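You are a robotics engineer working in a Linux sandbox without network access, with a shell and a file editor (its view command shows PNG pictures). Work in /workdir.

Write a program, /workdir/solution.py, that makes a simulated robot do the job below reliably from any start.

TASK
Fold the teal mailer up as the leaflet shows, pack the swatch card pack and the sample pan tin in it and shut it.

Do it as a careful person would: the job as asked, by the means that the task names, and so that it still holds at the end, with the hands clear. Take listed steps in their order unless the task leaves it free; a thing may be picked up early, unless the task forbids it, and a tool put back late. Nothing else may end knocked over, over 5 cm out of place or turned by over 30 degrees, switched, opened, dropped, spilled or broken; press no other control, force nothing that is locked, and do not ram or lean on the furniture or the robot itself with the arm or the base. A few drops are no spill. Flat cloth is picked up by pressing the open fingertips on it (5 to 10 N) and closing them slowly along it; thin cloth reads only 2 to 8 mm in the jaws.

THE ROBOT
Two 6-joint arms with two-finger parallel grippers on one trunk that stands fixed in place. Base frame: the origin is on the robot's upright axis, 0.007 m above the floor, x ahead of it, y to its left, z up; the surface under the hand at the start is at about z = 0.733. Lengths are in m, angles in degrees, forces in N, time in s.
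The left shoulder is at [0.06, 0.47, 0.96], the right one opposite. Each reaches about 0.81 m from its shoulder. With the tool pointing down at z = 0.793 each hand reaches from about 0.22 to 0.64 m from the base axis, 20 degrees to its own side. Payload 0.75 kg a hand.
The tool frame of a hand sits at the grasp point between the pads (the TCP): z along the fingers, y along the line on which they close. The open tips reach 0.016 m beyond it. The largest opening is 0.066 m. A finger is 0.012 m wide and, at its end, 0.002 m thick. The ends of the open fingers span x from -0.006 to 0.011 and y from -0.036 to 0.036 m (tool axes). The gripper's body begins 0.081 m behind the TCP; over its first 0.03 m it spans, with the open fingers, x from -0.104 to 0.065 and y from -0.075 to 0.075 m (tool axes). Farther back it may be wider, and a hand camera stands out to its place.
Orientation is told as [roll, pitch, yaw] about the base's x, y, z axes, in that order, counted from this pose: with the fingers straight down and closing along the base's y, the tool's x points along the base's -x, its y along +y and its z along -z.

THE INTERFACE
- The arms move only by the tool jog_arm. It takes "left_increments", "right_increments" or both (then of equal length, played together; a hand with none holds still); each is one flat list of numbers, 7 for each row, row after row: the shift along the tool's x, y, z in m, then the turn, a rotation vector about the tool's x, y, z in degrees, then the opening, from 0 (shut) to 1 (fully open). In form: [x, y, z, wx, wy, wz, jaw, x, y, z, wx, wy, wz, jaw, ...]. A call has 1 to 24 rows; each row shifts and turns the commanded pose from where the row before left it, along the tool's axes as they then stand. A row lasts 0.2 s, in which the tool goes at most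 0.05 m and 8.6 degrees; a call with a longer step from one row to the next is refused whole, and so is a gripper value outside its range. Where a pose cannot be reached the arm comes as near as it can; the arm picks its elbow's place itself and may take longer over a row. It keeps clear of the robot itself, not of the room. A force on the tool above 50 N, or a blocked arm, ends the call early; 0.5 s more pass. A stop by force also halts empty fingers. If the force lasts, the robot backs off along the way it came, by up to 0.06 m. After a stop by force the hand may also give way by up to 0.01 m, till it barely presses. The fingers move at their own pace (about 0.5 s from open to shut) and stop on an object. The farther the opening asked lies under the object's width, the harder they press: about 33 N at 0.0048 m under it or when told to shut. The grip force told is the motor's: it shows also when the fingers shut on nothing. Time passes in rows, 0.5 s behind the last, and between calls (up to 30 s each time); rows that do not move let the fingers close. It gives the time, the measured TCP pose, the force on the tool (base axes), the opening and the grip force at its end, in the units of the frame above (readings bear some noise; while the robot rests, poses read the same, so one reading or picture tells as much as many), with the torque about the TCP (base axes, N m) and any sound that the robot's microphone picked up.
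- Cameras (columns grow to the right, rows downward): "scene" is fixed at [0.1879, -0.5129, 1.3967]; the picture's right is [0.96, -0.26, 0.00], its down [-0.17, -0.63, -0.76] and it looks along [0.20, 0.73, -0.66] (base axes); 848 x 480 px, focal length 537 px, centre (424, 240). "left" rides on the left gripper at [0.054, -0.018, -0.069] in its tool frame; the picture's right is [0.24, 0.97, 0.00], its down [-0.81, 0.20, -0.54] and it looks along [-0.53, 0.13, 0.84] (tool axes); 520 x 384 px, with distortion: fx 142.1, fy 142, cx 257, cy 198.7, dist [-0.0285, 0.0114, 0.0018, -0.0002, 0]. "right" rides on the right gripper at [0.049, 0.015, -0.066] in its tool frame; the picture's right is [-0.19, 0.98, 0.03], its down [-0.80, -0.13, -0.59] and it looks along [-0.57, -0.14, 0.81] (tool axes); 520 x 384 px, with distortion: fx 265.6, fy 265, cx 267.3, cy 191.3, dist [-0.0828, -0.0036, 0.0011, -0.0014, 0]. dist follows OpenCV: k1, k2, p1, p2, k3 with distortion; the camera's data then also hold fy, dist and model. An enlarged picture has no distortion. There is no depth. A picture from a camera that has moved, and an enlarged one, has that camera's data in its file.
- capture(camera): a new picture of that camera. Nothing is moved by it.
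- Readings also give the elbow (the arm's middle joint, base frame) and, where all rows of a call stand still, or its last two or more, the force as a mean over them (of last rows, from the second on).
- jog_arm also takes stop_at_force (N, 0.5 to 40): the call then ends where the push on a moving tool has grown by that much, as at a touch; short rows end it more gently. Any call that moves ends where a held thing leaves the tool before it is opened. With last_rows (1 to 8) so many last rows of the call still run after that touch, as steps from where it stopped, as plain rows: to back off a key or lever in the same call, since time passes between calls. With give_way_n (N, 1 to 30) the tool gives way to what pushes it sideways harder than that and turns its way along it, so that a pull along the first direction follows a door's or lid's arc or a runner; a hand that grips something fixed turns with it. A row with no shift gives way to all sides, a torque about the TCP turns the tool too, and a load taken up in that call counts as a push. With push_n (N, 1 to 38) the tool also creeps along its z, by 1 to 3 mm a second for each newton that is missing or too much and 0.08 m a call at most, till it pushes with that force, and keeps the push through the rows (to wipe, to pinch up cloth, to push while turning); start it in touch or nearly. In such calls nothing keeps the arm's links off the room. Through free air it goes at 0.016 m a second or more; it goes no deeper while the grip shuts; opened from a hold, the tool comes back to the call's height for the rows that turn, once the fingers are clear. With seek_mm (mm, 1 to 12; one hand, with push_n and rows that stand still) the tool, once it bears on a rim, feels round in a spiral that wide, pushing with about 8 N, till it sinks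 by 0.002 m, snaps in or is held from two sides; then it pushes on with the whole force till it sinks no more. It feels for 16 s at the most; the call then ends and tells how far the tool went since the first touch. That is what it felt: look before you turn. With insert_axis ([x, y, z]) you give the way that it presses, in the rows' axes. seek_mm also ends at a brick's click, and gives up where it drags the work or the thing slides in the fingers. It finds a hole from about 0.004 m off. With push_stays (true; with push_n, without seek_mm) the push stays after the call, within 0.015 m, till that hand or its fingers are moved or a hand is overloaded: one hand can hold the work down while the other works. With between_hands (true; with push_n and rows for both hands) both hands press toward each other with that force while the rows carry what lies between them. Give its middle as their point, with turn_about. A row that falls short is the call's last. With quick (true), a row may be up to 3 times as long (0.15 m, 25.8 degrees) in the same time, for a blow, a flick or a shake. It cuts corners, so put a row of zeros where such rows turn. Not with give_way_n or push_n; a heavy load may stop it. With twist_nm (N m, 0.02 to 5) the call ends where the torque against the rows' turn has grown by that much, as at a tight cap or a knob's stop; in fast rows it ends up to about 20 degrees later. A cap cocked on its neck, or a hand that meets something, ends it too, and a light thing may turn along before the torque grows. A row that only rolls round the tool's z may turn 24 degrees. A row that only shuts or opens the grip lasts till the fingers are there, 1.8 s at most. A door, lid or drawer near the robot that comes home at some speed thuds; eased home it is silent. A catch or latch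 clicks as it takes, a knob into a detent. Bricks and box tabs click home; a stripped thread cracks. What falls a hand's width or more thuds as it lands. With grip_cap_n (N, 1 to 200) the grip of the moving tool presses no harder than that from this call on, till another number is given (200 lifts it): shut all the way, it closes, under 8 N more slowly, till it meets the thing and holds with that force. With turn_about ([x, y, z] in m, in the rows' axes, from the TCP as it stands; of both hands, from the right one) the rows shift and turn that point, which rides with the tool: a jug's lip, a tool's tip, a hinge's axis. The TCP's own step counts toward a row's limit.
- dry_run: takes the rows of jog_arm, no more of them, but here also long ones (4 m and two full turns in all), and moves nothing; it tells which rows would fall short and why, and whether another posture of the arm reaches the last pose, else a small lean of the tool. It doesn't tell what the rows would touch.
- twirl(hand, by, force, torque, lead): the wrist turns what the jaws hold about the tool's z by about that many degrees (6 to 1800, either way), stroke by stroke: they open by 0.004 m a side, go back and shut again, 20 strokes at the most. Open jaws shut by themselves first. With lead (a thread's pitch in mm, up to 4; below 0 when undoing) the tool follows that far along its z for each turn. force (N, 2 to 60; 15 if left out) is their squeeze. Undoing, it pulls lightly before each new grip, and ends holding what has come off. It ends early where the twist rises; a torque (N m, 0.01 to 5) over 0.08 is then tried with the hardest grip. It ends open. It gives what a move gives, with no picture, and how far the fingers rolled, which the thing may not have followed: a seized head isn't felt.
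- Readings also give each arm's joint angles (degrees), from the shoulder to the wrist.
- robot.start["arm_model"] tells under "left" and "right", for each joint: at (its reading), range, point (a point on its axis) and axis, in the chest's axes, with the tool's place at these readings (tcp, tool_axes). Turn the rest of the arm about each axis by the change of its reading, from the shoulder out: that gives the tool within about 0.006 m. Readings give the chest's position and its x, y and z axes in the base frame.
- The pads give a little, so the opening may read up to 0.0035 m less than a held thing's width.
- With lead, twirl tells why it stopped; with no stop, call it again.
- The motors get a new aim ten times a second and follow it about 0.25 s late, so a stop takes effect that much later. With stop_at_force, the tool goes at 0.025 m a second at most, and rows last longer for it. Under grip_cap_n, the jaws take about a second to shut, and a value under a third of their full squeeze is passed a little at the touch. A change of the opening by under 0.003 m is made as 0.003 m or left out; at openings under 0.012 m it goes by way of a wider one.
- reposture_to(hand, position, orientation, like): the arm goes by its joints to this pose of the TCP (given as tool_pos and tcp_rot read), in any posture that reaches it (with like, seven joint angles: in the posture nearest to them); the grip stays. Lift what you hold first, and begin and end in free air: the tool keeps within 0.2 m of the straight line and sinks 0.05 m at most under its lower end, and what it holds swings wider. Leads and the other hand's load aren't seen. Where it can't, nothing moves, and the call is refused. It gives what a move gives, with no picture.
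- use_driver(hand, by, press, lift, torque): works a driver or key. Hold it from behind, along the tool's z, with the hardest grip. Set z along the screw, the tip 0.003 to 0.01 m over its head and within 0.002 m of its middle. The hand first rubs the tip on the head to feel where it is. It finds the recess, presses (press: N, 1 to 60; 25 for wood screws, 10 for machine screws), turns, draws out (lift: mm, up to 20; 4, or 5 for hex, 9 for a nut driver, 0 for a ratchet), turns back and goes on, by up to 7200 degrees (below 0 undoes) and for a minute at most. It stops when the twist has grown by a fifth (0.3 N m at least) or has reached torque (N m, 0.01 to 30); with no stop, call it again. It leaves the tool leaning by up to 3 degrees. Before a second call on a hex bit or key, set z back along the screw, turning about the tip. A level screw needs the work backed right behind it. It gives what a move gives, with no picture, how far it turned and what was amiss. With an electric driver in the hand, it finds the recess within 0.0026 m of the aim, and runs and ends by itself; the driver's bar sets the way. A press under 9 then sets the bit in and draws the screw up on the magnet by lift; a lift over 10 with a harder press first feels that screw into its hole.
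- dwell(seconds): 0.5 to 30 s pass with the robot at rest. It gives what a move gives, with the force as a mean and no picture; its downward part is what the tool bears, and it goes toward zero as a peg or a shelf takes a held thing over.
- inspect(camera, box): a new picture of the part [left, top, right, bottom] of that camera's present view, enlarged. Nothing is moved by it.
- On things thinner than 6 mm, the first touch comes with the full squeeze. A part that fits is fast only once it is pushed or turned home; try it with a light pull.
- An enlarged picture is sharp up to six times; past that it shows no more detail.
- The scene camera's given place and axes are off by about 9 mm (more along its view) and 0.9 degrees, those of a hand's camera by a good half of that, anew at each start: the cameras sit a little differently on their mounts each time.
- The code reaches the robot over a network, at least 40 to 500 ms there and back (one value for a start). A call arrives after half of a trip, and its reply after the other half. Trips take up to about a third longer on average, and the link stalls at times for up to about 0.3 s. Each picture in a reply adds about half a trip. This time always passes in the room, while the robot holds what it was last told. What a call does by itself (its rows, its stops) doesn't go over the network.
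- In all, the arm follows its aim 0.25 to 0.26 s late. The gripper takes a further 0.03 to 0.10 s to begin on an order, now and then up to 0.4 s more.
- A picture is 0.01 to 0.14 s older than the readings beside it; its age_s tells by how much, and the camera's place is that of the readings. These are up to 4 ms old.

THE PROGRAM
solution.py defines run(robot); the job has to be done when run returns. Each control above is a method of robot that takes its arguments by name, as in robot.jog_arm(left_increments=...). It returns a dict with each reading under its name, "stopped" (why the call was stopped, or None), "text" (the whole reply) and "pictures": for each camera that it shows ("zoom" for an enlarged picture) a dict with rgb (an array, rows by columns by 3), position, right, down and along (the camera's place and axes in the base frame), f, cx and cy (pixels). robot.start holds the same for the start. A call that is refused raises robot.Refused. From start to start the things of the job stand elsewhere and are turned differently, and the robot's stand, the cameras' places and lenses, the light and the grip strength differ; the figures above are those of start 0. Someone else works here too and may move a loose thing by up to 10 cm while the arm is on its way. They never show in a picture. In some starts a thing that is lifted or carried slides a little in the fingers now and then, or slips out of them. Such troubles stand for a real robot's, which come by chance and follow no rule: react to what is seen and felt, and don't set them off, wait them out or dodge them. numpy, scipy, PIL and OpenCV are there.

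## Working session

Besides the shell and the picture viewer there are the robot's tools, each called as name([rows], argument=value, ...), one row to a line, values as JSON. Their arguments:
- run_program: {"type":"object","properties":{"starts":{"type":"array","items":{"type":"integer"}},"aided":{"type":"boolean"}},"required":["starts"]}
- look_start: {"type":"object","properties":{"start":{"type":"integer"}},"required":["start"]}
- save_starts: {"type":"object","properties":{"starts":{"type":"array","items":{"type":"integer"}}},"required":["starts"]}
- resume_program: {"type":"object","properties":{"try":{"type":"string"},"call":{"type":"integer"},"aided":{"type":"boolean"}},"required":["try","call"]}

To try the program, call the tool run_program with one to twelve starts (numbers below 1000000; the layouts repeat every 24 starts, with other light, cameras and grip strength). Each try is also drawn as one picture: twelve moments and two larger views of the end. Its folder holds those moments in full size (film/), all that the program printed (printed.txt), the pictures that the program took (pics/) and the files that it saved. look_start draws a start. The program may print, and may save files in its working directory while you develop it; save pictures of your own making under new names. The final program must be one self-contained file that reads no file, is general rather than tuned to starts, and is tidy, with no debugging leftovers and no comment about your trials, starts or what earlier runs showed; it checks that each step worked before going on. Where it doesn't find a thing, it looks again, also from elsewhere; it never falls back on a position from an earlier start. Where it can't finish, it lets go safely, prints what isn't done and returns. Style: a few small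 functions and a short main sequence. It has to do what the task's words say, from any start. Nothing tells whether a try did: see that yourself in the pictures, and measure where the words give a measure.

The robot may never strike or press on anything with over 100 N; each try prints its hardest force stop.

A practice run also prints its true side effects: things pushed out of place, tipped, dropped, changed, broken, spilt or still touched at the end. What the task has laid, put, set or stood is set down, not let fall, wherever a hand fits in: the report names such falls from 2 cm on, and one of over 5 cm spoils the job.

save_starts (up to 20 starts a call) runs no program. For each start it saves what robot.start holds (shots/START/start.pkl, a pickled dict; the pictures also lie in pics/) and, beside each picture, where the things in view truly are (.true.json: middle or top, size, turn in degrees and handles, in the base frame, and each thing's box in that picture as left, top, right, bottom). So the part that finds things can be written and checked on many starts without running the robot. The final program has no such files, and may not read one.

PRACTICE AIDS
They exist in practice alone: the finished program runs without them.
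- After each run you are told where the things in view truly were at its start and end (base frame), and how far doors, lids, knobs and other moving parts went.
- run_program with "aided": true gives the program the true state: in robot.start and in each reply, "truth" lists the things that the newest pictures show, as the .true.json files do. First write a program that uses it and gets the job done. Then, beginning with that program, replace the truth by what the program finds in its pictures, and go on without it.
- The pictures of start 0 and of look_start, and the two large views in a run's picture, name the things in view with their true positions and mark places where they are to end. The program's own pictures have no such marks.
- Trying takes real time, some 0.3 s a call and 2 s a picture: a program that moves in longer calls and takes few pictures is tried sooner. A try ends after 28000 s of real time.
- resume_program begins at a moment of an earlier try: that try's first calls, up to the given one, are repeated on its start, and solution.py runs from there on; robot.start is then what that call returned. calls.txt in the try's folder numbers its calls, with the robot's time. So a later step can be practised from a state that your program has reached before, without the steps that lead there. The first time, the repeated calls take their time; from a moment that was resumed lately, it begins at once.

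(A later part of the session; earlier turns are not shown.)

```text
truly, at the start (base frame, m): teal mailer middle [0.45, 0.2, 0.738], turned 157.0 degrees; swatch card pack middle [0.374, -0.191, 0.745], turned 132.0 degrees; teal mailer inside top [0.448, 0.196, 0.739], turned 157.0 degrees; sample pan tin middle [0.543, 0.359, 0.745], turned 69.0 degrees; teal mailer tuck flap middle [0.359, -0.017, 0.738], turned to -0.0 degrees (shut 90.0, open 0.0); teal mailer right front ear middle [0.386, 0.312, 0.738], turned to -0.0 degrees (shut 90.0, open 0.0); teal mailer right lid wing middle [0.302, 0.089, 0.738], turned to 0.0 degrees (shut 90.0, open 0.0); teal mailer lid middle [0.388, 0.053, 0.738], turned to -0.0 degrees (shut 90.0, open 0.0); teal mailer front wall middle [0.481, 0.273, 0.738], turned to 0.0 degrees (shut 90.0, open 0.0); teal mailer right outer wall middle [0.346, 0.243, 0.738], turned to -0.0 degrees (shut 90.0, open 0.0); teal mailer right wall top middle [0.316, 0.256, 0.738], turned to -0.0 degrees (shut 90.0, open 0.0); teal mailer right inner wall middle [0.287, 0.268, 0.738], turned to -0.0 degrees (shut 90.0, open 0.0); teal mailer left lid wing middle [0.473, 0.016, 0.738], turned to 0.0 degrees (shut 90.0, open 0.0); teal mailer back wall middle [0.418, 0.125, 0.738], turned to -0.0 degrees (shut 90.0, open 0.0); teal mailer right back ear middle [0.325, 0.167, 0.738], turned to 0.0 degrees (shut 90.0, open 0.0); teal mailer left front ear middle [0.575, 0.233, 0.738], turned to -0.0 degrees (shut 90.0, open 0.0)
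truly, at the end (base frame, m): teal mailer inside top [0.385, 0.004, 0.739], turned -87.0 degrees; teal mailer left wall top middle [0.377, 0.084, 0.796], turned to 93.9 degrees (shut 90.0, open 0.0); teal mailer right wall top middle [0.386, -0.076, 0.796], turned to 94.0 degrees (shut 90.0, open 0.0); teal mailer left front ear middle [0.348, 0.082, 0.766], turned to 89.4 degrees (shut 90.0, open 0.0); teal mailer left outer wall middle [0.377, 0.087, 0.767], turned to 89.5 degrees (shut 90.0, open 0.0); teal mailer left inner wall middle [0.377, 0.08, 0.767], turned to 85.4 degrees (shut 90.0, open 0.0); teal mailer left lid wing middle [0.378, 0.076, 0.772], turned to 90.0 degrees (shut 90.0, open 0.0); teal mailer right outer wall middle [0.386, -0.08, 0.767], turned to 89.5 degrees (shut 90.0, open 0.0); teal mailer right inner wall middle [0.385, -0.072, 0.767], turned to 85.3 degrees (shut 90.0, open 0.0); teal mailer right lid wing middle [0.386, -0.068, 0.773], turned to 89.1 degrees (shut 90.0, open 0.0)
truly, parts that move: teal mailer tuck flap turns from 90 (shut) to 0 (open) degrees: -0 at the start, -0 to 129.1 on the way, 88 at the end; teal mailer right front ear turns from 90 (shut) to 0 (open) degrees: -0 at the start, -23.1 to 149.1 on the way, 89.4 at the end; teal mailer right lid wing turns from 90 (shut) to 0 (open) degrees: 0 at the start, 0 to 150 on the way, 89.1 at the end; teal mailer lid turns from 90 (shut) to 0 (open) degrees: -0 at the start, -3.6 to 91.5 on the way, 91.5 at the end; teal mailer front wall turns from 90 (shut) to 0 (open) degrees: 0 at the start, 0 to 144.7 on the way, 89.3 at the end; teal mailer right outer wall turns from 90 (shut) to 0 (open) degrees: -0 at the start, -0.1 to 90.5 on the way, 89.5 at the end;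 teal mailer right wall top turns from 90 (shut) to 0 (open) degrees: -0 at the start, -0 to 98 on the way, 94 at the end; teal mailer right inner wall turns from 90 (shut) to 0 (open) degrees: -0 at the start, -0 to 109.2 on the way, 85.3 at the end

start 139: the program ran to its end; ended at 2544 s after 796 calls; force stops 2, the hardest at 59 N; side effects: none; picture: runs/073_start139/film.png
truly, at the start (base frame, m): teal mailer middle [0.337, -0.177, 0.738], turned -93.0 degrees; swatch card pack middle [0.353, -0.456, 0.745], turned -44.0 degrees; teal mailer inside top [0.341, -0.177, 0.739], turned -93.0 degrees; sample pan tin middle [0.499, 0.104, 0.746], turned -135.0 degrees; teal mailer right inner wall middle [0.329, -0.353, 0.738], turned to -0.0 degrees (shut 90.0, open 0.0); teal mailer right back ear middle [0.412, -0.283, 0.738], turned to 0.0 degrees (shut 90.0, open 0.0); teal mailer right wall top middle [0.331, -0.322, 0.738], turned to -0.0 degrees (shut 90.0, open 0.0); teal mailer right lid wing middle [0.493, -0.277, 0.738], turned to 0.0 degrees (shut 90.0, open 0.0); teal mailer right outer wall middle [0.332, -0.289, 0.738], turned to -0.0 degrees (shut 90.0, open 0.0); teal mailer right front ear middle [0.253, -0.276, 0.738], turned to -0.0 degrees (shut 90.0, open 0.0); teal mailer back wall middle [0.418, -0.181, 0.738], turned to -0.0 degrees (shut 90.0, open 0.0); teal mailer lid middle [0.496, -0.184, 0.738], turned to -0.0 degrees (shut 90.0, open 0.0); teal mailer tuck flap middle [0.571, -0.187, 0.738], turned to -0.0 degrees (shut 90.0, open 0.0); teal mailer front wall middle [0.257, -0.174, 0.738], turned to 0.0 degrees (shut 90.0, open 0.0); teal mailer left lid wing middle [0.501, -0.091, 0.738], turned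 to 0.0 degrees (shut 90.0, open 0.0); teal mailer left back ear middle [0.42, -0.078, 0.738], turned to 0.0 degrees (shut 90.0, open 0.0)
truly, at the end (base frame, m): teal mailer middle [0.384, 0.01, 0.738], turned -85.0 degrees; swatch card pack middle [0.388, 0.032, 0.748], turned -176.0 degrees; sample pan tin middle [0.392, -0.02, 0.749], turned -177.0 degrees; teal mailer left wall top middle [0.376, 0.09, 0.796], turned to 90.1 degrees (shut 90.0, open 0.0); teal mailer left outer wall middle [0.376, 0.093, 0.767], turned to 89.5 degrees (shut 90.0, open 0.0); teal mailer left lid wing middle [0.375, 0.081, 0.779], turned to 90.1 degrees (shut 90.0, open 0.0); teal mailer right wall top middle [0.391, -0.07, 0.796], turned to 89.6 degrees (shut 90.0, open 0.0); teal mailer left inner wall middle [0.376, 0.086, 0.767], turned to 89.2 degrees (shut 90.0, open 0.0); teal mailer right front ear middle [0.362, -0.073, 0.765], turned to 89.4 degrees (shut 90.0, open 0.0); teal mailer right outer wall middle [0.392, -0.073, 0.767], turned to 89.5 degrees (shut 90.0, open 0.0); teal mailer right lid wing middle [0.389, -0.062, 0.779], turned to 88.8 degrees (shut 90.0, open 0.0); teal mailer right inner wall middle [0.391, -0.066, 0.767], turned to 89.7 degrees (shut 90.0, open 0.0)
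truly, parts that move: teal mailer right inner wall turns from 90 (shut) to 0 (open) degrees: -0 at the start, -0 to 111 on the way, 89.7 at the end; teal mailer right back ear turns from 90 (shut) to 0 (open) degrees: 0 at the start, -13.3 to 141 on the way, 89.4 at the end; teal mailer right wall top turns from 90 (shut) to 0 (open) degrees: -0 at the start, -0 to 89.8 on the way, 89.6 at the end; teal mailer right lid wing turns from 90 (shut) to 0 (open) degrees: 0 at the start, 0 to 148.5 on the way, 88.8 at the end; teal mailer right outer wall turns from 90 (shut) to 0 (open) degrees: -0 at the start, -3.5 to 91 on the way, 89.5 at the end; teal mailer right front ear turns from 90 (shut) to 0 (open) degrees: -0 at the start, -13.8 to 144.5 on the way, 89.4 at the end; teal mailer back wall turns from 90 (shut) to 0 (open) degrees: -0 at the start, -0.1 to 91.3 on the way, 90.9 at the end; teal mailer lid turns from 90 (shut) to 0 (open) degrees: -0 at the start, -1.5 to 91.5 on the way, 83.6 at the end

start 142: the program ran to its end; ended at 2147 s after 686 calls; force stops 0; side effects: none; picture: runs/073_start142/film.png
truly, at the start (base frame, m): teal mailer middle [0.37, -0.116, 0.744], turned -130.0 degrees; swatch card pack middle [0.356, -0.379, 0.752], turned -155.0 degrees; teal mailer inside top [0.373, -0.119, 0.745], turned -130.0 degrees; sample pan tin middle [0.35, 0.231, 0.752], turned 51.0 degrees; teal mailer right lid wing middle [0.431, -0.291, 0.744], turned to 0.0 degrees (shut 90.0, open 0.0); teal mailer right back ear middle [0.364, -0.246, 0.744], turned to 0.0 degrees (shut 90.0, open 0.0); teal mailer left front ear middle [0.375, 0.013, 0.744], turned to -0.0 degrees (shut 90.0, open 0.0); teal mailer lid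 middle [0.491, -0.22, 0.744], turned to -0.0 degrees (shut 90.0, open 0.0); teal mailer right wall top middle [0.276, -0.227, 0.744], turned to -0.0 degrees (shut 90.0, open 0.0); teal mailer right inner wall middle [0.256, -0.251, 0.744], turned to -0.0 degrees (shut 90.0, open 0.0); teal mailer front wall middle [0.308, -0.065, 0.744], turned to 0.0 degrees (shut 90.0, open 0.0); teal mailer left outer wall middle [0.442, -0.031, 0.744], turned to -0.0 degrees (shut 90.0, open 0.0); teal mailer right outer wall middle [0.297, -0.202, 0.744], turned to -0.0 degrees (shut 90.0, open 0.0); teal mailer left wall top middle [0.463, -0.006, 0.744], turned to -0.0 degrees (shut 90.0, open 0.0); teal mailer tuck flap middle [0.549, -0.268, 0.744], turned to -0.0 degrees (shut 90.0, open 0.0); teal mailer back wall middle [0.431, -0.169, 0.744], turned to -0.0 degrees (shut 90.0, open 0.0)
truly, at the end (base frame, m): teal mailer middle [0.374, 0.012, 0.744], turned -87.0 degrees; teal mailer left wall top middle [0.37, 0.092, 0.802], turned to 93.9 degrees (shut 90.0, open 0.0); teal mailer left outer wall middle [0.369, 0.096, 0.773], turned to 89.5 degrees (shut 90.0, open 0.0); teal mailer left lid wing middle [0.371, 0.084, 0.781], turned to 90.4 degrees (shut 90.0, open 0.0); teal mailer left inner wall middle [0.37, 0.089, 0.773], turned to 85.4 degrees (shut 90.0, open 0.0); teal mailer right wall top middle [0.379, -0.068, 0.802], turned to 89.7 degrees (shut 90.0, open 0.0); teal mailer right front ear middle [0.35, -0.069, 0.772], turned to 89.4 degrees (shut 90.0, open 0.0); teal mailer right outer wall middle [0.379, -0.071, 0.773], turned to 89.5 degrees (shut 90.0, open 0.0); teal mailer right lid wing middle [0.379, -0.06, 0.781], turned to 89.4 degrees (shut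 90.0, open 0.0); teal mailer right inner wall middle [0.379, -0.064, 0.774], turned to 89.6 degrees (shut 90.0, open 0.0); teal mailer lid middle [0.375, 0.012, 0.802], turned to 89.4 degrees (shut 90.0, open 0.0)
truly, parts that move: teal mailer right lid wing turns from 90 (shut) to 0 (open) degrees: 0 at the start, 0 to 149.6 on the way, 89.4 at the end; teal mailer right back ear turns from 90 (shut) to 0 (open) degrees: 0 at the start, -20.1 to 139.2 on the way, 89.4 at the end; teal mailer left front ear turns from 90 (shut) to 0 (open) degrees: -0 at the start, -20.4 to 144.1 on the way, 89.4 at the end; teal mailer lid turns from 90 (shut) to 0 (open) degrees: -0 at the start, -3.4 to 89.4 on the way, 89.4 at the end; teal mailer right wall top turns from 90 (shut) to 0 (open) degrees: -0 at the start, -0 to 89.9 on the way, 89.7 at the end; teal mailer right inner wall turns from 90 (shut) to 0 (open) degrees: -0 at the start, -0 to 110.3 on the way, 89.6 at the end; teal mailer front wall turns from 90 (shut) to 0 (open) degrees: 0 at the start, 0 to 143.9 on the way, 89.4 at the end; teal mailer left outer wall turns from 90 (shut) to 0 (open) degrees: -0 at the start, -0 to 90.5 on the way, 89.5 at the end
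```

```bash
cd /workdir; grep '!!\|TROUBLE' runs/073_*/steps.txt | cut -c1-200 | head -50; echo; sed -n '/CK shut/,$p' runs/073_start139/steps.txt | cut -c1-260 | head -40; wc -l src/*.py
```

```text
runs/073_start120/steps.txt: !! 463 heard: click
runs/073_start120/steps.txt: !! 534 heard: click
runs/073_start123/steps.txt: !! 416 heard: click
runs/073_start123/steps.txt: !! 512 heard: click
runs/073_start128/steps.txt: !! 507 heard: click
runs/073_start128/steps.txt: !! 569 heard: click
runs/073_start130/steps.txt: !! 452 heard: click
runs/073_start130/steps.txt: !! 532 heard: click
runs/073_start131/steps.txt: !! 462 heard: click
runs/073_start131/steps.txt: !! 526 heard: click
runs/073_start133/steps.txt: !! 556 heard: click
runs/073_start133/steps.txt: !! 664 heard: click
runs/073_start135/steps.txt: !! 479 heard: click
runs/073_start135/steps.txt: !! 568 heard: click
runs/073_start139/steps.txt: !! 97 stopped in row 9 (right hand): the force on the tool passed its limit at 59 N (the readings are from after the stop); the commanded pose is now the measured one
runs/073_start139/steps.txt: !! 150 stopped in row 9 (right hand): the force on the tool passed its limit at 53 N (the readings are from after the stop); the commanded pose is now the measured one
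runs/073_start139/steps.txt: !! 483 heard: click
runs/073_start139/steps.txt: !! 562 heard: click
runs/073_start142/steps.txt: !! 379 heard: click
runs/073_start142/steps.txt: !! 450 heard: click
runs/073_start17/steps.txt: !! 430 heard: click
runs/073_start17/steps.txt: !! 499 heard: click
runs/073_start4/steps.txt: !! 523 heard: click
runs/073_start4/steps.txt: !! 600 heard: click
runs/073_start5/steps.txt: !! 440 heard: click
runs/073_start5/steps.txt: !! 502 heard: click

CK shut 757 t2384
760 work L q89 d [2 2 0]
768 work L q82 d [1 2 0] back=91 lid=48 tuck=77
789 run R q90/73 lid=84(+6) tuck=95(-7)
END 796 t2544 real2851
  115 src/a_geom.py
  137 src/b_model.py
  278 src/c_vision.py
  282 src/d_robot.py
  142 src/e_moves.py
   61 src/f_walls.py
  130 src/g_sides.py
   76 src/h_lid.py
  120 src/i_items.py
  123 src/k_place.py
  100 src/l_holds.py
   48 src/m_main.py
 1612 total
```

```bash
cd /workdir; cat src/h_lid.py src/m_main.py
```

```text
# ---------------------------------------------------------------- the lid

AJAR = 52  # the lid's angle at which the wings are in, and the tuck flap can still swing over the front wall


def behind_wing(lid, wing, gap, out=38):
    poses = panel_poses({"back": 89, "lid": lid, ("wing", 1): wing})
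    return tip(carry(poses["wing", 1], [72 + out, 162, -gap]), lean(74, np.interp(wing, [0, 40], [9, -15]), 6))


def fold_wing(job, s, angle=153):
    """Sweeps a wing of the upright lid forward with a fingertip, in an arc made wider for the lid's give."""
    lid, now = job.angles["lid"], job.angles["wing", s]
    job.travel(s, behind_wing(lid, now, 18, 75), 0)
    job.settle(s, behind_wing(lid, now, 18))
    job.go(s, [pose(-np.interp(turn, [now, now + 15, 125], [0, 14, 0]) * cos(now) * Y) @ behind_wing(lid, turn, 2)
               for turn in sweep(now, angle)], step=8)
    job.wait(25)
    job.go(s, [behind_wing(lid, turn, 2) for turn in sweep(angle, 60)] + [behind_wing(lid, 60, 50)], step=8)
    job.look(s, {("wing", s): 89}, {("wing", s): 25})
    return job.angles["wing", s] > 72


def fold_tuck(job, angle=112):
    """Pinches the tuck flap from its side and bends it forward."""
    def grip(turn, down=0):
        poses = panel_poses({**job.angles, "tuck": turn})
        return pose(-down * Z) @ poses["tuck"] @ tip([42, 240, CARD / 2], tool([-cos(22), -sin(22), 0], -Z))

    now = job.angles["tuck"]
    job.travel(1, grip(now) @ pose(-55 * Z), 30)
    job.settle(1, grip(now))
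    job.grip(1, 0)
    job.go(1, [grip(turn, 5) for turn in sweep(now, angle)], step=5, turn=3)
    job.wait(15)
    job.go(1, [grip(turn, 2) for turn in sweep(angle, 0.56 * angle)], step=5, turn=3)
    job.grip(1, 24)
    job.go(1, grip(0.56 * angle) @ pose(-60 * Z))
    job.look(1, {"lid": 3, "tuck": 0.56 * angle})
    return job.angles["tuck"] > 50


def straddle(lid, tuck, out=35, gap=0):
    """(pose, jaw) with one fingertip on the lid and one on the tuck flap, out mm from the crease between them."""
    poses = panel_poses({"back": 89.5, "lid": lid, "tuck": tuck})
    front, rear = carry(poses["tuck"], [-25, 209.3 + out, -gap]), carry(poses["lid"], [-25, 209.3 - out, -gap])
    R = rot(max(lid + tuck / 2 - 90, -5) * X) @ lean(np.interp(lid, [0, 50], [36, 20]), 0, 90)
    return tip(front, R, norm(front - rear) / 2), norm(front - rear)


def tuck_in(job, s):
    """Squeezes the tuck flap in and lowers it behind the front wall, while the other hand backs the mailer."""
    if job.angles["lid"] > 68:
        return True
    behind = tip([50, 57, 50], lean(30, 26, 145))
    job.travel(-s, pose([90, 10, 20]) @ behind, 0)
    job.settle(-s, pose(10 * Y) @ behind)
    job.go(-s, behind, step=2)
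    job.follow(s, [straddle(AJAR, tuck) for tuck in sweep(75, 124)], step=2)
    job.follow(s, [straddle(lid, 124) for lid in sweep(AJAR, 73)], step=2)
    if (job.hand(s) - straddle(73, 124)[0])[2, 3] > 13:
        job.follow(s, [straddle(AJAR, 124), straddle(AJAR, 75)], step=3)
        raise Trouble("the tuck flap didn't go in behind the front wall")
    job.follow(s, [straddle(75, tuck, 33) for tuck in sweep(100, 30)], step=3)
    job.go(-s, [pose(10 * Y) @ behind, pose([90, 10, 20]) @ behind])
    job.angles.update(lid=75, tuck=90)
    return True


def press_lid(job, s):
    job.follow(s, [straddle(lid, 0, 33, -4) for lid in sweep(75, 93)], step=3)
    job.angles.update(lid=91, tuck=88)
    job.wait(30)
    return True


# ---------------------------------------------------------------- the job

def fold_walls(job):
    work(job, (hold_flat, 1), (start_wall, -1, "back"))
    work(job, (hold_flat, 1), (start_wall, -1, "front"), (overbend_wall, -1, "front"), (overbend_wall, -1, "back"),
         (fold_ear, -1, "back"), (fold_ear, -1, "front"))


def fold_sides(job):
    work(job, (hold_front, -1), (fold_ear, 1, "back"), (fold_ear, 1, "front"), (stand_back_wall, 1), (raise_side, 1), (roll_side, 1))
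    work(job, (hold_front, 1), (raise_side, -1), (roll_side, -1))


def pack(job):
    work(job, None, (pack_items,))


def crease_lid(job):
    work(job, (hold_front, -1), (fold_tuck,), (fold_wing, 1))
    work(job, (hold_middle, 1), (fold_wing, -1))


def shut(job):
    for _ in range(3):
        work(job, (hold_lid, 1), (tuck_in, 1), (press_lid, 1))
        job.wait(10)
        job.look(1, {}, {"lid": 65, "tuck": 75})
        if job.angles["lid"] > 85:
            return
    raise Trouble("the lid doesn't stay shut")


STAGES = [fold_walls, fold_sides, pack, crease_lid, shut]


def run(robot):
    job, undone = Job(Rig(robot), np.eye(4)), list(STAGES)
    try:
        job.frame = survey(job.rig)
        while undone:
            undone[0](job)
            del undone[0]
    except (Trouble, robot.Refused) as trouble:
        print("Stopped: %s. Not done: %s." % (trouble, ", ".join(stage.__name__.replace("_", " ") for stage in undone)))
    with suppress(Trouble, robot.Refused):
        free_hands(job)
```

```bash
cd /workdir; cat src/l_holds.py src/e_moves.py; ./lx 073 139 769 796 220
```

```text
# ---------------------------------------------------------------- holding the mailer for the other hand

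def hold_flat(job, s):
    """Holds the mailer down by a flat side panel."""
    T = tip([128, 0, CARD], lean(42, 0, 90))
    let_go(job)
    if job.angles["back"] < 60:
        set_out(job)
    job.holder, job.way_out = s, [pose(3 * Z) @ T, pose(50 * Z) @ T]
    job.press(s, T, 10, 60)
    job.look(-s)
    return norm((job.hand(s) - T)[:3, 3]) < 15


def hold_front(job, s, x=22, slant=38, height=42, entry=88):
    """Pinches the front wall, sets it upright, draws the mailer back if it has strayed and presses it down."""
    def at(angle, up):
        return panel_poses({"front": angle})["front"] @ tip([x, -51.5 - up, CARD / 2], tool([-sin(slant), cos(slant), 0], Z))

    let_go(job)
    job.look(s)
    out = pose(52 * (cos(entry) - cos(job.angles["front"])) * Y)
    way = [at(entry, height + 6)] + [pose(offset) @ at(entry, 77) for offset in ([0, 0, 0], [45, -18, 12], [115, -20, 25])]
    job.travel(s, way[-1], 56)
    job.go(s, [way[2], out @ way[1]])
    job.holder, job.way_out = s, [at(88, height), *way]
    job.go(s, [out @ way[0], at(88, height)])
    job.settle(s, at(88, height))
    job.grip(s, 0)
    job.frame = laid(*np.clip(place_of(job.frame), *WORKPLACE), job.frame[2, 3])
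    job.go(s, [at(88, height), at(88, height - 6)], step=5)
    job.look(-s, {"front": 88})
    return norm((job.hand(s) - at(88, height))[:3, 3]) < 8


def hold_middle(job, s):
    """Pinches the front wall in between the wings."""
    return hold_front(job, s, 10, 8, 36, 76)


def hold_lid(job, s):
    """Pushes the lid half down by the root of its tuck flap, and spreads the fingers over both."""
    job.travel(s, ASIDE, OPEN)
    job.look(-s)
    lid, tuck = min(job.angles["lid"], AJAR), min(job.angles["tuck"], 70)
    T, jaw = straddle(lid, tuck, 16)
    job.travel(s, pose([150, 0, 35]) @ T, jaw)
    job.go(s, [pose(30 * Z) @ T, pose(5 * Z) @ T])
    job.holder, job.way_out = s, [pose(offset) @ straddle(AJAR, 75)[0] for offset in (70 * Z, [150, 0, 70])]
    job.follow(s, [straddle(turn, tuck + 10, 16, -1) for turn in sweep(lid, AJAR)], step=3)
    job.follow(s, [straddle(AJAR, 75, gap=-1)], step=2)
    job.look(-s, {"lid": max(job.angles["lid"], AJAR), "tuck": 73})
    if job.angles["lid"] > 40:
        return True
    for side in (s, -s):  # a wing has come down on a side wall
        work(job, (hold_middle, side), (fold_wing, -side, 158))
    return False


def let_go(job):
    if s := job.holder:
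        job.holder = 0
        job.go(s, job.way_out[0])
        job.grip(s, max(50, job.rig.arms[s].jaw))
        job.go(s, job.way_out[1:])
        job.travel(s, ASIDE, OPEN)


def free_hands(job):
    """Puts back a thing that is being carried and takes both hands off the mailer."""
    for s in (1, -1):
        if holds_item(job, s):
            job.shift(s, max(85 - job.hand(s)[2, 3], 0) * Z, step=8)
            job.rig.travel(s, pose(60 * Z) @ job.origin, 0)
            set_down(job, s, job.origin, 60 * Z)
        if s != job.holder:
            job.rig.withdraw(s)
    let_go(job)


def work(job, hold, *steps):
    """Does steps under a hold, if any; each is (function, arguments...). After a mishap it frees the hands, looks and goes on."""
    steps = list(steps)
    for attempt in range(4):
        try:
            if attempt:
                free_hands(job)
                job.look_round()
                job.look(-hold[1] if hold else 1, unsure=True)
            if hold:
                insist(job, *hold)
            while steps:
                insist(job, *steps[0])
                del steps[0]
            return let_go(job)
        except Trouble:
            if attempt == 3:
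                raise


# ---------------------------------------------------------------- hand poses at the mailer

MIRROR = np.diag([-1.0, 1, 1, 1])


def lean(tilt, azimuth=0, roll=0):
    """A right hand that leans from upright toward an azimuth of the mailer; at roll 0 it closes along its lean."""
    return rot(azimuth * Z) @ rot(tilt * Y) @ rot(roll * Z) @ tool(-Z, -X)


def tip(point, R, finger=0.0):
    """Tool pose that puts the fingertip which lies at this y of the tool on a point."""
    return pose(point, R) @ pose([-2.6, -finger, -16])


def sweep(first, last, step=8):
    return np.linspace(first, last, 2 + int(abs(last - first) / step))


ASIDE = tip([240, -10, 110], lean(10))


class Job:
    """The robot and what is known of the mailer. Poses are given for the right hand and mirrored for the left."""

    def __init__(self, rig, frame):
        self.rig, self.frame = rig, frame
        self.angles = {name: 0.0 for name in PANELS}
        self.play = {"base": 0, "lid": 4}  # by how many degrees each crease may shift unbidden
        self.items = []
        self.origin = None  # where a hand took the thing that it carries
        self.holder, self.way_out = 0, []  # the side of the hand that holds the mailer, and its way off it

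    def world(self, s, poses):
        poses = np.reshape(poses, (-1, 4, 4))
        return self.frame @ (poses if s > 0 else MIRROR @ poses @ np.diag([1, -1, 1, 1]))

    def local(self, s, T):
        T = inv(self.frame) @ T
        return T if s > 0 else MIRROR @ T @ np.diag([1, -1, 1, 1])

    def go(self, s, poses, jaw=None, **options):
        return self.rig.move({s: self.world(s, poses)}, None if jaw is None else {s: jaw}, **options)

    def follow(self, s, keys, step):
        """Goes through (pose, jaw) pairs, opening or closing the jaws along the way."""
        arm = self.rig.arms[s]
        route, path = [(arm.aim, arm.jaw)] + [(self.world(s, T)[0], jaw) for T, jaw in keys], []
        for (A, a), (B, b) in zip(route, route[1:]):
            count = 1 + int(max(norm((B - A)[:3, 3]), abs(b - a), 1.5 * norm(rotvec(A[:3, :3].T @ B[:3, :3]))) / step)
            path += [(blend(A, B, u), a + u * (b - a)) for u in np.arange(1, count + 1) / count]
        self.rig.play({s: path})

    def travel(self, s, T, jaw):
        """Goes to a pose in free air, round by the hand's own side."""
        step = inv(self.hand(s)) @ T
        if norm(step[:3, 3]) < 60 and norm(rotvec(step[:3, :3])) < 20:
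            return self.go(s, T, jaw)
        self.rig.travel(s, self.world(s, T)[0], jaw, self.world(s, ASIDE)[0])

    def settle(self, s, T):
        self.rig.settle(s, self.world(s, T)[0])

    def hand(self, s):
        return self.local(s, self.rig.arms[s].now())

    def shift(self, s, *offsets, **options):
        """Moves the hand through offsets from where it is aimed."""
        here = self.local(s, self.rig.arms[s].aim)
        return self.go(s, [pose(offset) @ here for offset in offsets], **options)

    def grip(self, s, jaw, **options):
        self.rig.move({s: [self.rig.arms[s].aim] * 3}, {s: jaw}, **options)
        return self.rig.arms[s].width

    def press(self, s, T, depth, jaw=0, above=50):
        """Comes down on a pose and presses depth mm beyond the touch. Gives how far above the pose it touched."""
        self.travel(s, pose(above * Z) @ T, jaw)
        self.settle(s, pose(7 * Z) @ T)
        return (self.local(s, self.rig.touch(s, self.world(s, T)[0], depth)) - T)[2, 3]

    def locate(self, view, outcomes=({},), unsure=False):
        """Takes the mailer's place and angles from a picture, and tells whether they fit it.

        Each of the outcomes tells how the creases that were worked on may stand now."""
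        def fit(changes):
            doubts = {**self.play, **{name: 5 * self.play.get(name, 4) for name in (PANELS if unsure else changes)}}
            return fit_mailer(view, self.frame, {**self.angles, **changes}, {name: by for name, by in doubts.items() if by})

        self.play = {**{name: 4 for changes in outcomes for name in changes}, **self.play}
        frame, angles, share = max(map(fit, outcomes), key=lambda result: result[2])
        if share > 0.72:
            self.frame, self.angles = frame, angles
        return share > 0.72

    def look_round(self, sides=(1, -1), offset=0):
        """Seeks the mailer and the things to pack all over the table. Gives the pictures."""
        views = self.rig.overview(self.frame[2, 3], sides, offset)
        guesses = place_of(self.frame) + list(product(range(-120, 121, 30), range(-120, 121, 30), range(-45, 46, 15)))
        self.frame = search_mailer(views, self.angles, guesses, self.frame[2, 3])
        self.items = find_items(views, self.frame[2, 3])
        return views

    def look(self, s, *outcomes, unsure=False):
        """Locates the mailer from above a hand's side."""
        arm, outcomes = self.rig.arms[s], outcomes or [{}]
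        self.angles.update(outcomes[0])
        upmost = arm.mount[:3, :3] @ [0, -arm.lens.lens["cy"] / arm.lens.lens["f"], 1]
        for attempt, (eye, tilt) in enumerate((([190, -25, 280], 43), ([130, -35, 310], 30), ([240, -35, 260], 48))):
            if attempt:
                self.look_round([s], 40 * attempt)
            self.travel(s, pose(eye, lean(tilt) @ rot(max(18 - atan2(upmost[0], upmost[2]), 0) * Y)) @ pose([-52, 0, 68]), OPEN)
            if self.locate(self.rig.look(s, cloud(self.frame, self.angles)), outcomes, unsure or attempt > 1):
                return
        raise Trouble("the mailer isn't seen as it should be")

    def wait(self, seconds):
        self.rig.robot.dwell(seconds=seconds)


def insist(job, step, *arguments):
    """Does a step, and again while it tells that it hasn't worked."""
    if not any(step(job, *arguments) for _ in range(3)):
        raise Trouble("the step '%s' didn't work" % step.__name__.replace("_", " "))


def lift_edge(job, s, hinge, length):
    """Presses a fingertip against the cut edge of a flat side flap, bends the flap up by it and holds it there."""
    def at(turn, beyond=-1.0, force=9.0):
        out = cos(turn) * X + sin(turn) * Z
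        push = -force * (out + hinge[1] / 250 * Y)
        give = push / 1.4 + swing * (swing @ push)
        return tip(hinge + (length + beyond) * out + give, lean(15), -OPEN / 2)

    swing = np.cross(Z, hinge + length * X - job.local(s, pose(shoulder(s)))[:3, 3]) / 420  # the way the arm gives most
    floor = job.press(s, at(0, 4, 0), 2, OPEN)
    job.go(s, [pose((floor - 2) * Z) @ at(0, 0, 0), pose((floor - 1.5) * Z) @ at(0)], step=2)
    job.go(s, pose((floor + 3) * Z) @ at(0), step=0.3)
    job.go(s, [at(turn) for turn in sweep(10, 45)], step=3)
    job.wait(10)


771 [tuck_in] L(-140 67 70) e(-2 0 2) F(-3 -8 1) w0 box(-1 -2 0 y0 t0) 
772 L(-50 67 50) e(2 1 1) F(-8 -10 2) w0 box(-1 -2 0 y0 t0) 
773 L(-50 67 50) e(-1 0 -1) F(-7 -9 1) w0 box(-1 -2 0 y0 t0) 
774 L(-50 67 50) e(0 -1 0) F(-6 -9 2) w0 box(-1 -2 0 y0 t0) 
775 L(-50 57 50) e(-2 0 0) F(7 11 -4) w0 box(-1 -3 0 y0 t0) tuck=79
776 R(-25 -14 94) e(-2 -3 4) F(-8 3 1) w36 box(-5 -2 0 y1 t0) lid=50 tuck=122
777 R(-25 -22 68) e(-2 -3 3) F(0 -2 7) w36 box(-5 0 0 y1 t0) lid=71
778 R(-25 -44 79) e(-1 2 3) F(5 -4 3) w64 box(-5 -11 0 y2 t0) lid=69 tuck=103
779 L(-140 67 70) e(0 -2 -1) F(5 9 -3) w0 box(-5 -11 0 y2 t0) 
780 [press_lid] R(-25 -48 53) e(-1 1 6) F(-8 7 0) w64 box(-6 -11 0 y2 t0) lid=92 tuck=88
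782 [let_go] R(-25 -27 172) e(0 1 4) F(1 -1 -4) w64 box(-5 -11 0 y2 t0) lid=84 tuck=95
783 R(-25 -27 172) e(0 1 7) F(-1 0 -3) w64 box(-5 -11 0 y2 t0) 
784 R(125 -27 172) e(-1 0 2) F(-7 7 -2) w64 box(-5 -11 0 y2 t0) 
786 R(240 -10 110) e(2 1 1) F(0 2 0) w64 box(-5 -11 0 y2 t0) 
788 [shut] R(128 9 213) e(-2 -1 -2) F(3 -8 0) w64 box(-5 -11 0 y2 t0) 
791 [free_hands] R(131 12 211) e(-1 0 -1) F(1 -1 2) w64 box(0 -1 0 y0 t0) 
792 R(403 -121 259) e(-2 1 0) F(-2 6 1) w64 box(0 -1 0 y0 t0) 
793 L(-133 81 69) e(0 -1 0) F(4 6 -4) w0 box(0 -1 0 y0 t0) 
794 L(-159 95 161) e(-1 0 0) F(1 -1 -4) w0 box(0 -1 0 y0 t0) 
796 L(-394 -47 259) e(-1 -1 1) F(3 7 1) w66 box(0 -1 0 y0 t0) 
```

```bash
cd /workdir; ls runs/073_start139 runs/073_start139/film; ls runs/073_start139/pics | tail -8; for s in 4 5 17 120 123 128 130 131 133 135 142; do echo "== $s"; sed -n '/CK shut/,$p' runs/073_start$s/steps.txt | cut -c1-160 | head -12; done
```

```text
runs/073_start139:
calls.txt
crease_lid.ck
film
film.png
fold_sides.ck
fold_walls.ck
log.txt
looks.pkl
moves.pkl
over.pkl
pack.ck
pics
printed.txt
shut.ck
solution.py
steps.txt

runs/073_start139/film:
00_0s.png
01_79s.png
02_155s.png
03_297s.png
04_476s.png
05_663s.png
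06_808s.png
07_1163s.png
08_1619s.png
09_1972s.png
10_2192s.png
11_2544s.png
822_zoom.json
822_zoom.png
830_zoom.json
830_zoom.png
852_zoom.json
852_zoom.png
853_zoom.json
853_zoom.png
== 4
CK shut 820 t2265
823 work L q89 d [2 1 0]
831 work L q87 d [2 0 0] back=91 lid=47 tuck=82
853 run R q59/88 lid=92(+3) tuck=88(-13)
END 860 t2419 real2688
== 5
CK shut 692 t2260
695 work L q87
703 work L q85 back=91 lid=44 tuck=81
722 run R q88/87 lid=92(+3) tuck=88
END 729 t2414 real2899
== 17
CK shut 760 t2328
763 work L q90 lid=-1
771 work L q88 back=91 lid=51 tuck=80
791 run R q90/91 lid=92 tuck=88(-13)
END 798 t2478 real2944
== 120
CK shut 726 t2265
729 work L q90 lid=-1
737 work L q85 back=91 lid=52 tuck=77
756 run R q88/75 lid=92(+3) tuck=88
END 763 t2421 real2764
== 123
CK shut 698 t2376
701 work L q89
709 work L q86 back=91 lid=46 tuck=82
728 run R q87/87 lid=92(+3) tuck=88
END 735 t2538 real2920
== 128
CK shut 756 t2397
759 work L q86 d [2 0 0]
767 work L q85 front=89 back=91 lid=53 tuck=70
787 run R q91/91 d [-2 0 0] lid=92 tuck=88(-13)
END 794 t2560 real2818
== 130
CK shut 712 t2098
715 work L q91
723 work L q86 d [2 1 0] back=91 lid=52 tuck=76
742 run R q91/88 lid=90 tuck=90
END 749 t2247 real2627
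== 131
CK shut 751 t2420
754 work L q90
762 work L q85 back=91 lid=47 tuck=79
782 run R q89/89 lid=91(+3) tuck=88(-13)
END 789 t2580 real2887
== 133
CK shut 853 t2510
856 work L q91
864 work L q88 back=91 lid=46 tuck=79
883 run R q90/91 lid=92 tuck=88(-13)
END 890 t2664 real3014
== 135
CK shut 757 t2441
760 work L q89
768 work L q86 back=91 lid=47 tuck=81
791 run R q88/89 lid=91(-11) tuck=88(-13)
796 work L q61 lid=91(-9) tuck=88(-13)
805 work round [389 3 -85] err [1 5 2]
808 work L q65 lid=91(-9) tuck=88(-13)
817 work round [388 3 -86] err [1 4 1]
820 work L q71 tuck=88(-13) Rout=90(-4) Rtop=94(-12) Rinn=85(+5) Lfe=89(-4) Linn=85(+5)
820 free_hands the mailer isn't seen as it should be @work:1555 hold_lid:1508
838 shut round [391 3 -86] err [1 7 1]
841 shut L q70 tuck=88(-13) Rtop=94(-4) Lfe=89(-4) Ltop=94(-6) Linn=85(+5)
== 142
CK shut 649 t1995
652 work L q89
660 work L q87 back=91 lid=46 tuck=81
679 run R q87/56 lid=89(+3) tuck=90
END 686 t2147 real2515
```

View /workdir/runs/073_start139/film.png

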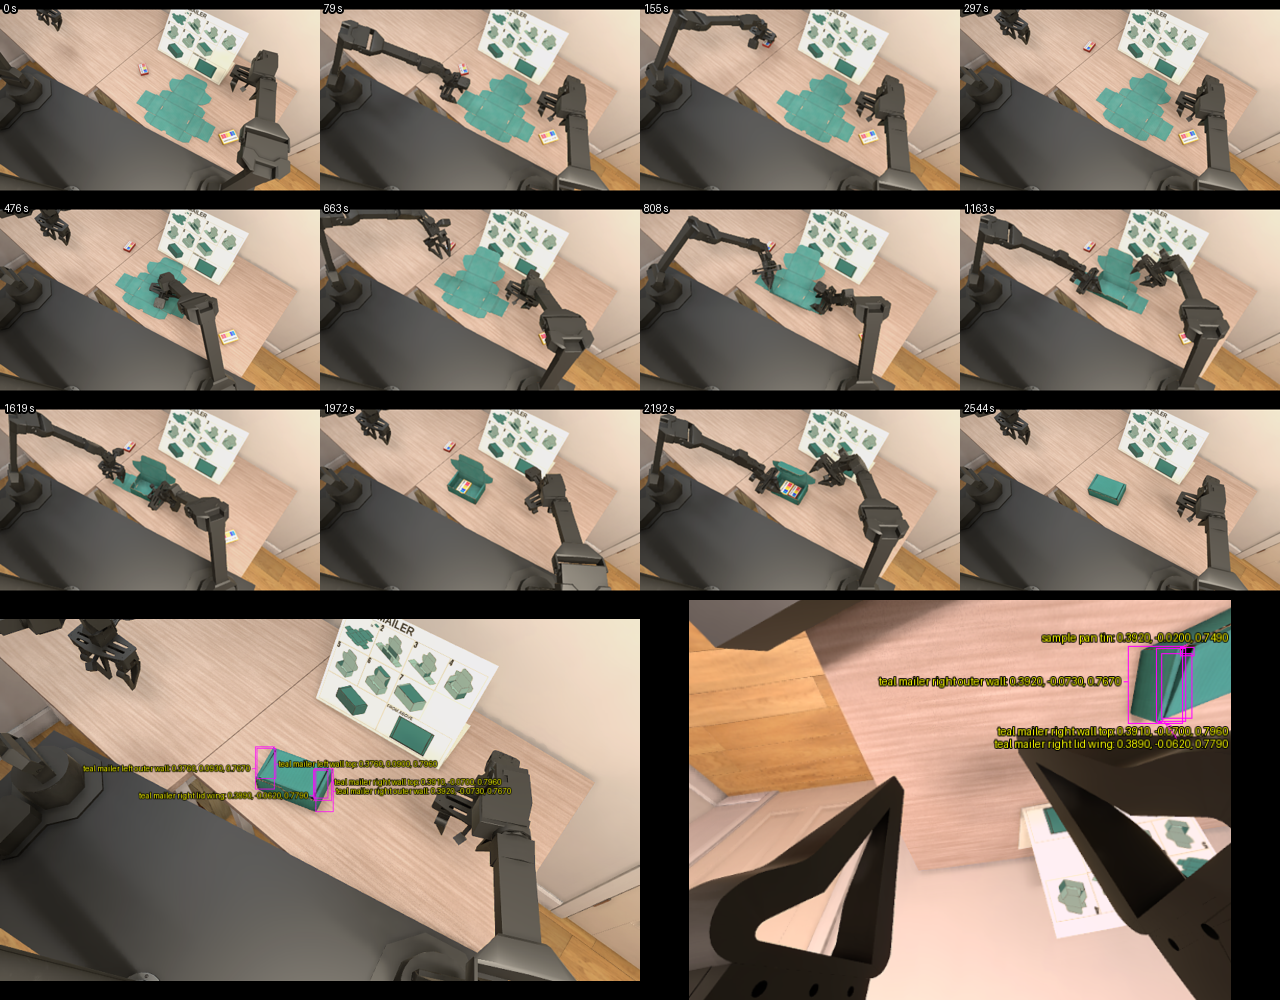

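```bash
cd /workdir; tail -5 runs/073_start135/steps.txt | cut -c1-200; cat runs/073_start135/printed.txt | tail -3; for s in 4 5 17 120 123 128 130 131 133 135 142; do echo "== $s"; grep -A1 -B3 'press_lid' runs/073_start$s/log.txt | cut -c1-150 | head -5; done
```

```text
853 shut L q84 tuck=88(-13) Rtop=94(-11) Rinn=85(+5) Lfe=89(-8) Ltop=94(-4) Linn=85(+5)
856 work L q81 tuck=88(-13)
863 work L q80 tuck=88(-15)
873 run R q90/89
END 878 t2910 real3185
== 4
841 R(-25 -22 68) e(-2 0 3) F(0 -1 5) w35 box(-7 5 0 y4 t0) lid=70 tuck=122
842 R(-25 -44 79) e(0 2 3) F(9 -7 2) w64 box(-6 -5 0 y6 t0) tuck=103
843 L(-140 67 70) e(1 -1 0) F(6 11 -3) w0 box(-6 -5 0 y6 t0) 
844 [press_lid] R(-25 -48 53) e(-2 3 6) F(-10 7 0) w64 box(-9 -4 0 y6 t0) lid=92 tuck=88
846 [let_go] R(-25 -27 172) e(2 0 -1) F(2 -1 -4) w64 box(-9 -5 0 y6 t0) 
== 5
710 R(-25 -22 68) e(-3 -4 3) F(-2 0 5) w35 box(-3 0 0 y-1 t0) lid=71
711 R(-25 -44 79) e(-2 1 3) F(9 -6 3) w64 box(-2 -8 0 y0 t0) lid=69 tuck=103
712 L(-140 67 70) e(0 -3 -1) F(3 3 -4) w0 box(-2 -8 0 y0 t0) 
713 [press_lid] R(-25 -48 53) e(-2 0 6) F(-8 7 0) w66 box(-4 -7 0 y0 t0) lid=92 tuck=88
715 [let_go] R(-25 -27 172) e(0 -2 -2) F(1 0 -5) w66 box(-3 -7 0 y0 t0) 
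== 17
779 R(-25 -22 68) e(-4 -2 3) F(-2 0 6) w36 box(0 0 0 y1 t0) lid=70 tuck=124
780 R(-25 -44 79) e(-1 5 6) F(7 -4 3) w65 box(0 -2 0 y1 t0) lid=67 tuck=104
781 L(-140 67 70) e(1 0 1) F(6 9 -3) w0 box(0 -2 0 y1 t0) 
782 [press_lid] R(-25 -48 53) e(-1 0 6) F(-5 6 2) w64 box(0 -2 0 y1 t0) lid=91 tuck=88
784 [let_go] R(-25 -27 172) e(0 -1 -1) F(0 -1 -4) w64 box(0 -2 0 y1 t0) 
== 120
744 R(-25 -22 68) e(-1 -3 3) F(2 -3 8) w37 box(1 -1 0 y0 t0) lid=72
745 R(-25 -44 79) e(1 3 3) F(7 -6 3) w64 box(1 -8 0 y2 t0) lid=68 tuck=103
746 L(-140 67 70) e(1 -1 -2) F(6 10 -3) w0 box(1 -8 0 y2 t0) 
747 [press_lid] R(-25 -48 53) e(1 1 6) F(-6 4 1) w63 box(0 -8 0 y2 t0) lid=92 tuck=88
749 [let_go] R(-25 -27 172) e(1 0 0) F(0 0 -5) w64 box(0 -8 0 y2 t0) 
== 123
716 R(-25 -22 68) e(-3 -3 4) F(-1 -1 6) w36 box(-1 0 0 y0 t0) lid=69
717 R(-25 -44 79) e(-1 2 4) F(8 -6 3) w63 box(-1 -6 0 y1 t0) tuck=103
718 L(-140 67 70) e(1 0 0) F(5 9 -2) w0 box(-1 -6 0 y1 t0) 
719 [press_lid] R(-25 -48 53) e(-1 1 6) F(-8 6 1) w66 box(-3 -6 0 y2 t0) lid=92 tuck=88
721 [let_go] R(-25 -27 172) e(0 0 -1) F(1 -1 -4) w66 box(-3 -6 0 y2 t0) 
== 128
775 R(-25 -22 68) e(-1 -3 3) F(-1 0 5) w34 box(-2 3 0 y1 t0) front=90 lid=72 tuck=121
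776 R(-25 -44 79) e(0 1 4) F(9 -6 2) w62 box(-3 -8 0 y2 t0) lid=69 tuck=103
777 L(-140 67 70) e(1 0 -2) F(5 9 -4) w0 box(-3 -8 0 y2 t0) 
778 [press_lid] R(-25 -48 53) e(-1 1 6) F(-9 6 1) w65 box(-3 -6 0 y2 t0) lid=92 tuck=88
780 [let_go] R(-25 -27 172) e(0 0 -1) F(0 0 -5) w65 box(-2 -7 0 y2 t0) 
== 130
730 R(-25 -22 68) e(-3 -3 2) F(-1 -2 4) w34 box(-2 -1 0 y0 t0) lid=71 tuck=124
731 R(-25 -44 79) e(-2 5 6) F(6 -2 3) w62 box(-2 -1 0 y0 t0) lid=68 tuck=104
732 L(-140 67 70) e(2 1 -1) F(7 9 -3) w0 box(-2 -1 0 y0 t0) 
733 [press_lid] R(-25 -48 53) e(-3 1 7) F(-7 5 0) w65 box(-2 -1 0 y0 t0) lid=90 tuck=90
735 [let_go] R(-25 -27 172) e(-2 1 2) F(0 0 -4) w65 box(-2 -1 0 y0 t0) 
== 131
770 R(-25 -22 68) e(-2 -3 2) F(-2 0 6) w35 box(0 -1 0 y1 t0) front=90 lid=71
771 R(-25 -44 79) e(-2 2 4) F(7 -5 3) w64 box(1 -8 0 y2 t0) lid=68 tuck=104
772 L(-140 67 70) e(-1 0 -3) F(5 9 -4) w0 box(1 -8 0 y2 t0) 
773 [press_lid] R(-25 -48 53) e(-1 1 6) F(-8 4 1) w64 box(1 -8 0 y2 t0) lid=91 tuck=88
775 [let_go] R(-25 -27 172) e(0 -1 -1) F(1 -1 -4) w64 box(1 -8 0 y2 t0) 
== 133
871 R(-25 -22 68) e(0 -3 3) F(0 -1 6) w35 box(-2 4 0 y2 t0) front=90 lid=71 tuck=120
872 R(-25 -44 79) e(0 1 3) F(7 -6 3) w62 box(-3 -7 0 y3 t0) front=89 lid=70 tuck=103
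873 L(-140 67 70) e(1 1 0) F(6 9 -3) w0 box(-3 -7 0 y3 t0) 
874 [press_lid] R(-25 -48 53) e(0 0 6) F(-8 6 0) w65 box(-3 -6 0 y3 t0) lid=92 tuck=88
876 [let_go] R(-25 -27 172) e(3 -1 1) F(1 -1 -5) w65 box(-3 -7 0 y3 t0) 
== 135
779 R(-25 -22 68) e(-3 -1 3) F(-2 0 5) w34 box(1 0 0 y1 t0) lid=70
780 R(-25 -44 79) e(0 5 4) F(8 -5 2) w62 box(1 -3 0 y1 t0) lid=69 tuck=103
781 L(-140 67 70) e(-1 -1 0) F(6 7 -4) w0 box(1 -3 0 y1 t0) 
782 [press_lid] R(-25 -48 53) e(-2 3 7) F(-7 5 1) w66 box(1 -3 0 y1 t0) lid=91 tuck=88
784 [let_go] R(-25 -27 172) e(0 1 -1) F(0 0 -5) w66 box(1 -3 0 y1 t0) 
== 142
667 R(-25 -22 68) e(-5 -2 2) F(0 -2 4) w35 box(-3 2 0 y0 t0) lid=70 tuck=124
668 R(-25 -44 79) e(-4 3 6) F(8 -7 3) w64 box(-4 -2 0 y0 t0) lid=67 tuck=104
669 L(-140 67 70) e(2 0 1) F(5 8 -4) w0 box(-4 -2 0 y0 t0) 
670 [press_lid] R(-25 -48 53) e(-4 2 7) F(-8 6 -1) w64 box(-5 -1 0 y0 t0) lid=89 tuck=90
672 [let_go] R(-25 -27 172) e(-1 2 5) F(1 -1 -3) w64 box(-4 -2 0 y0 t0) 
```

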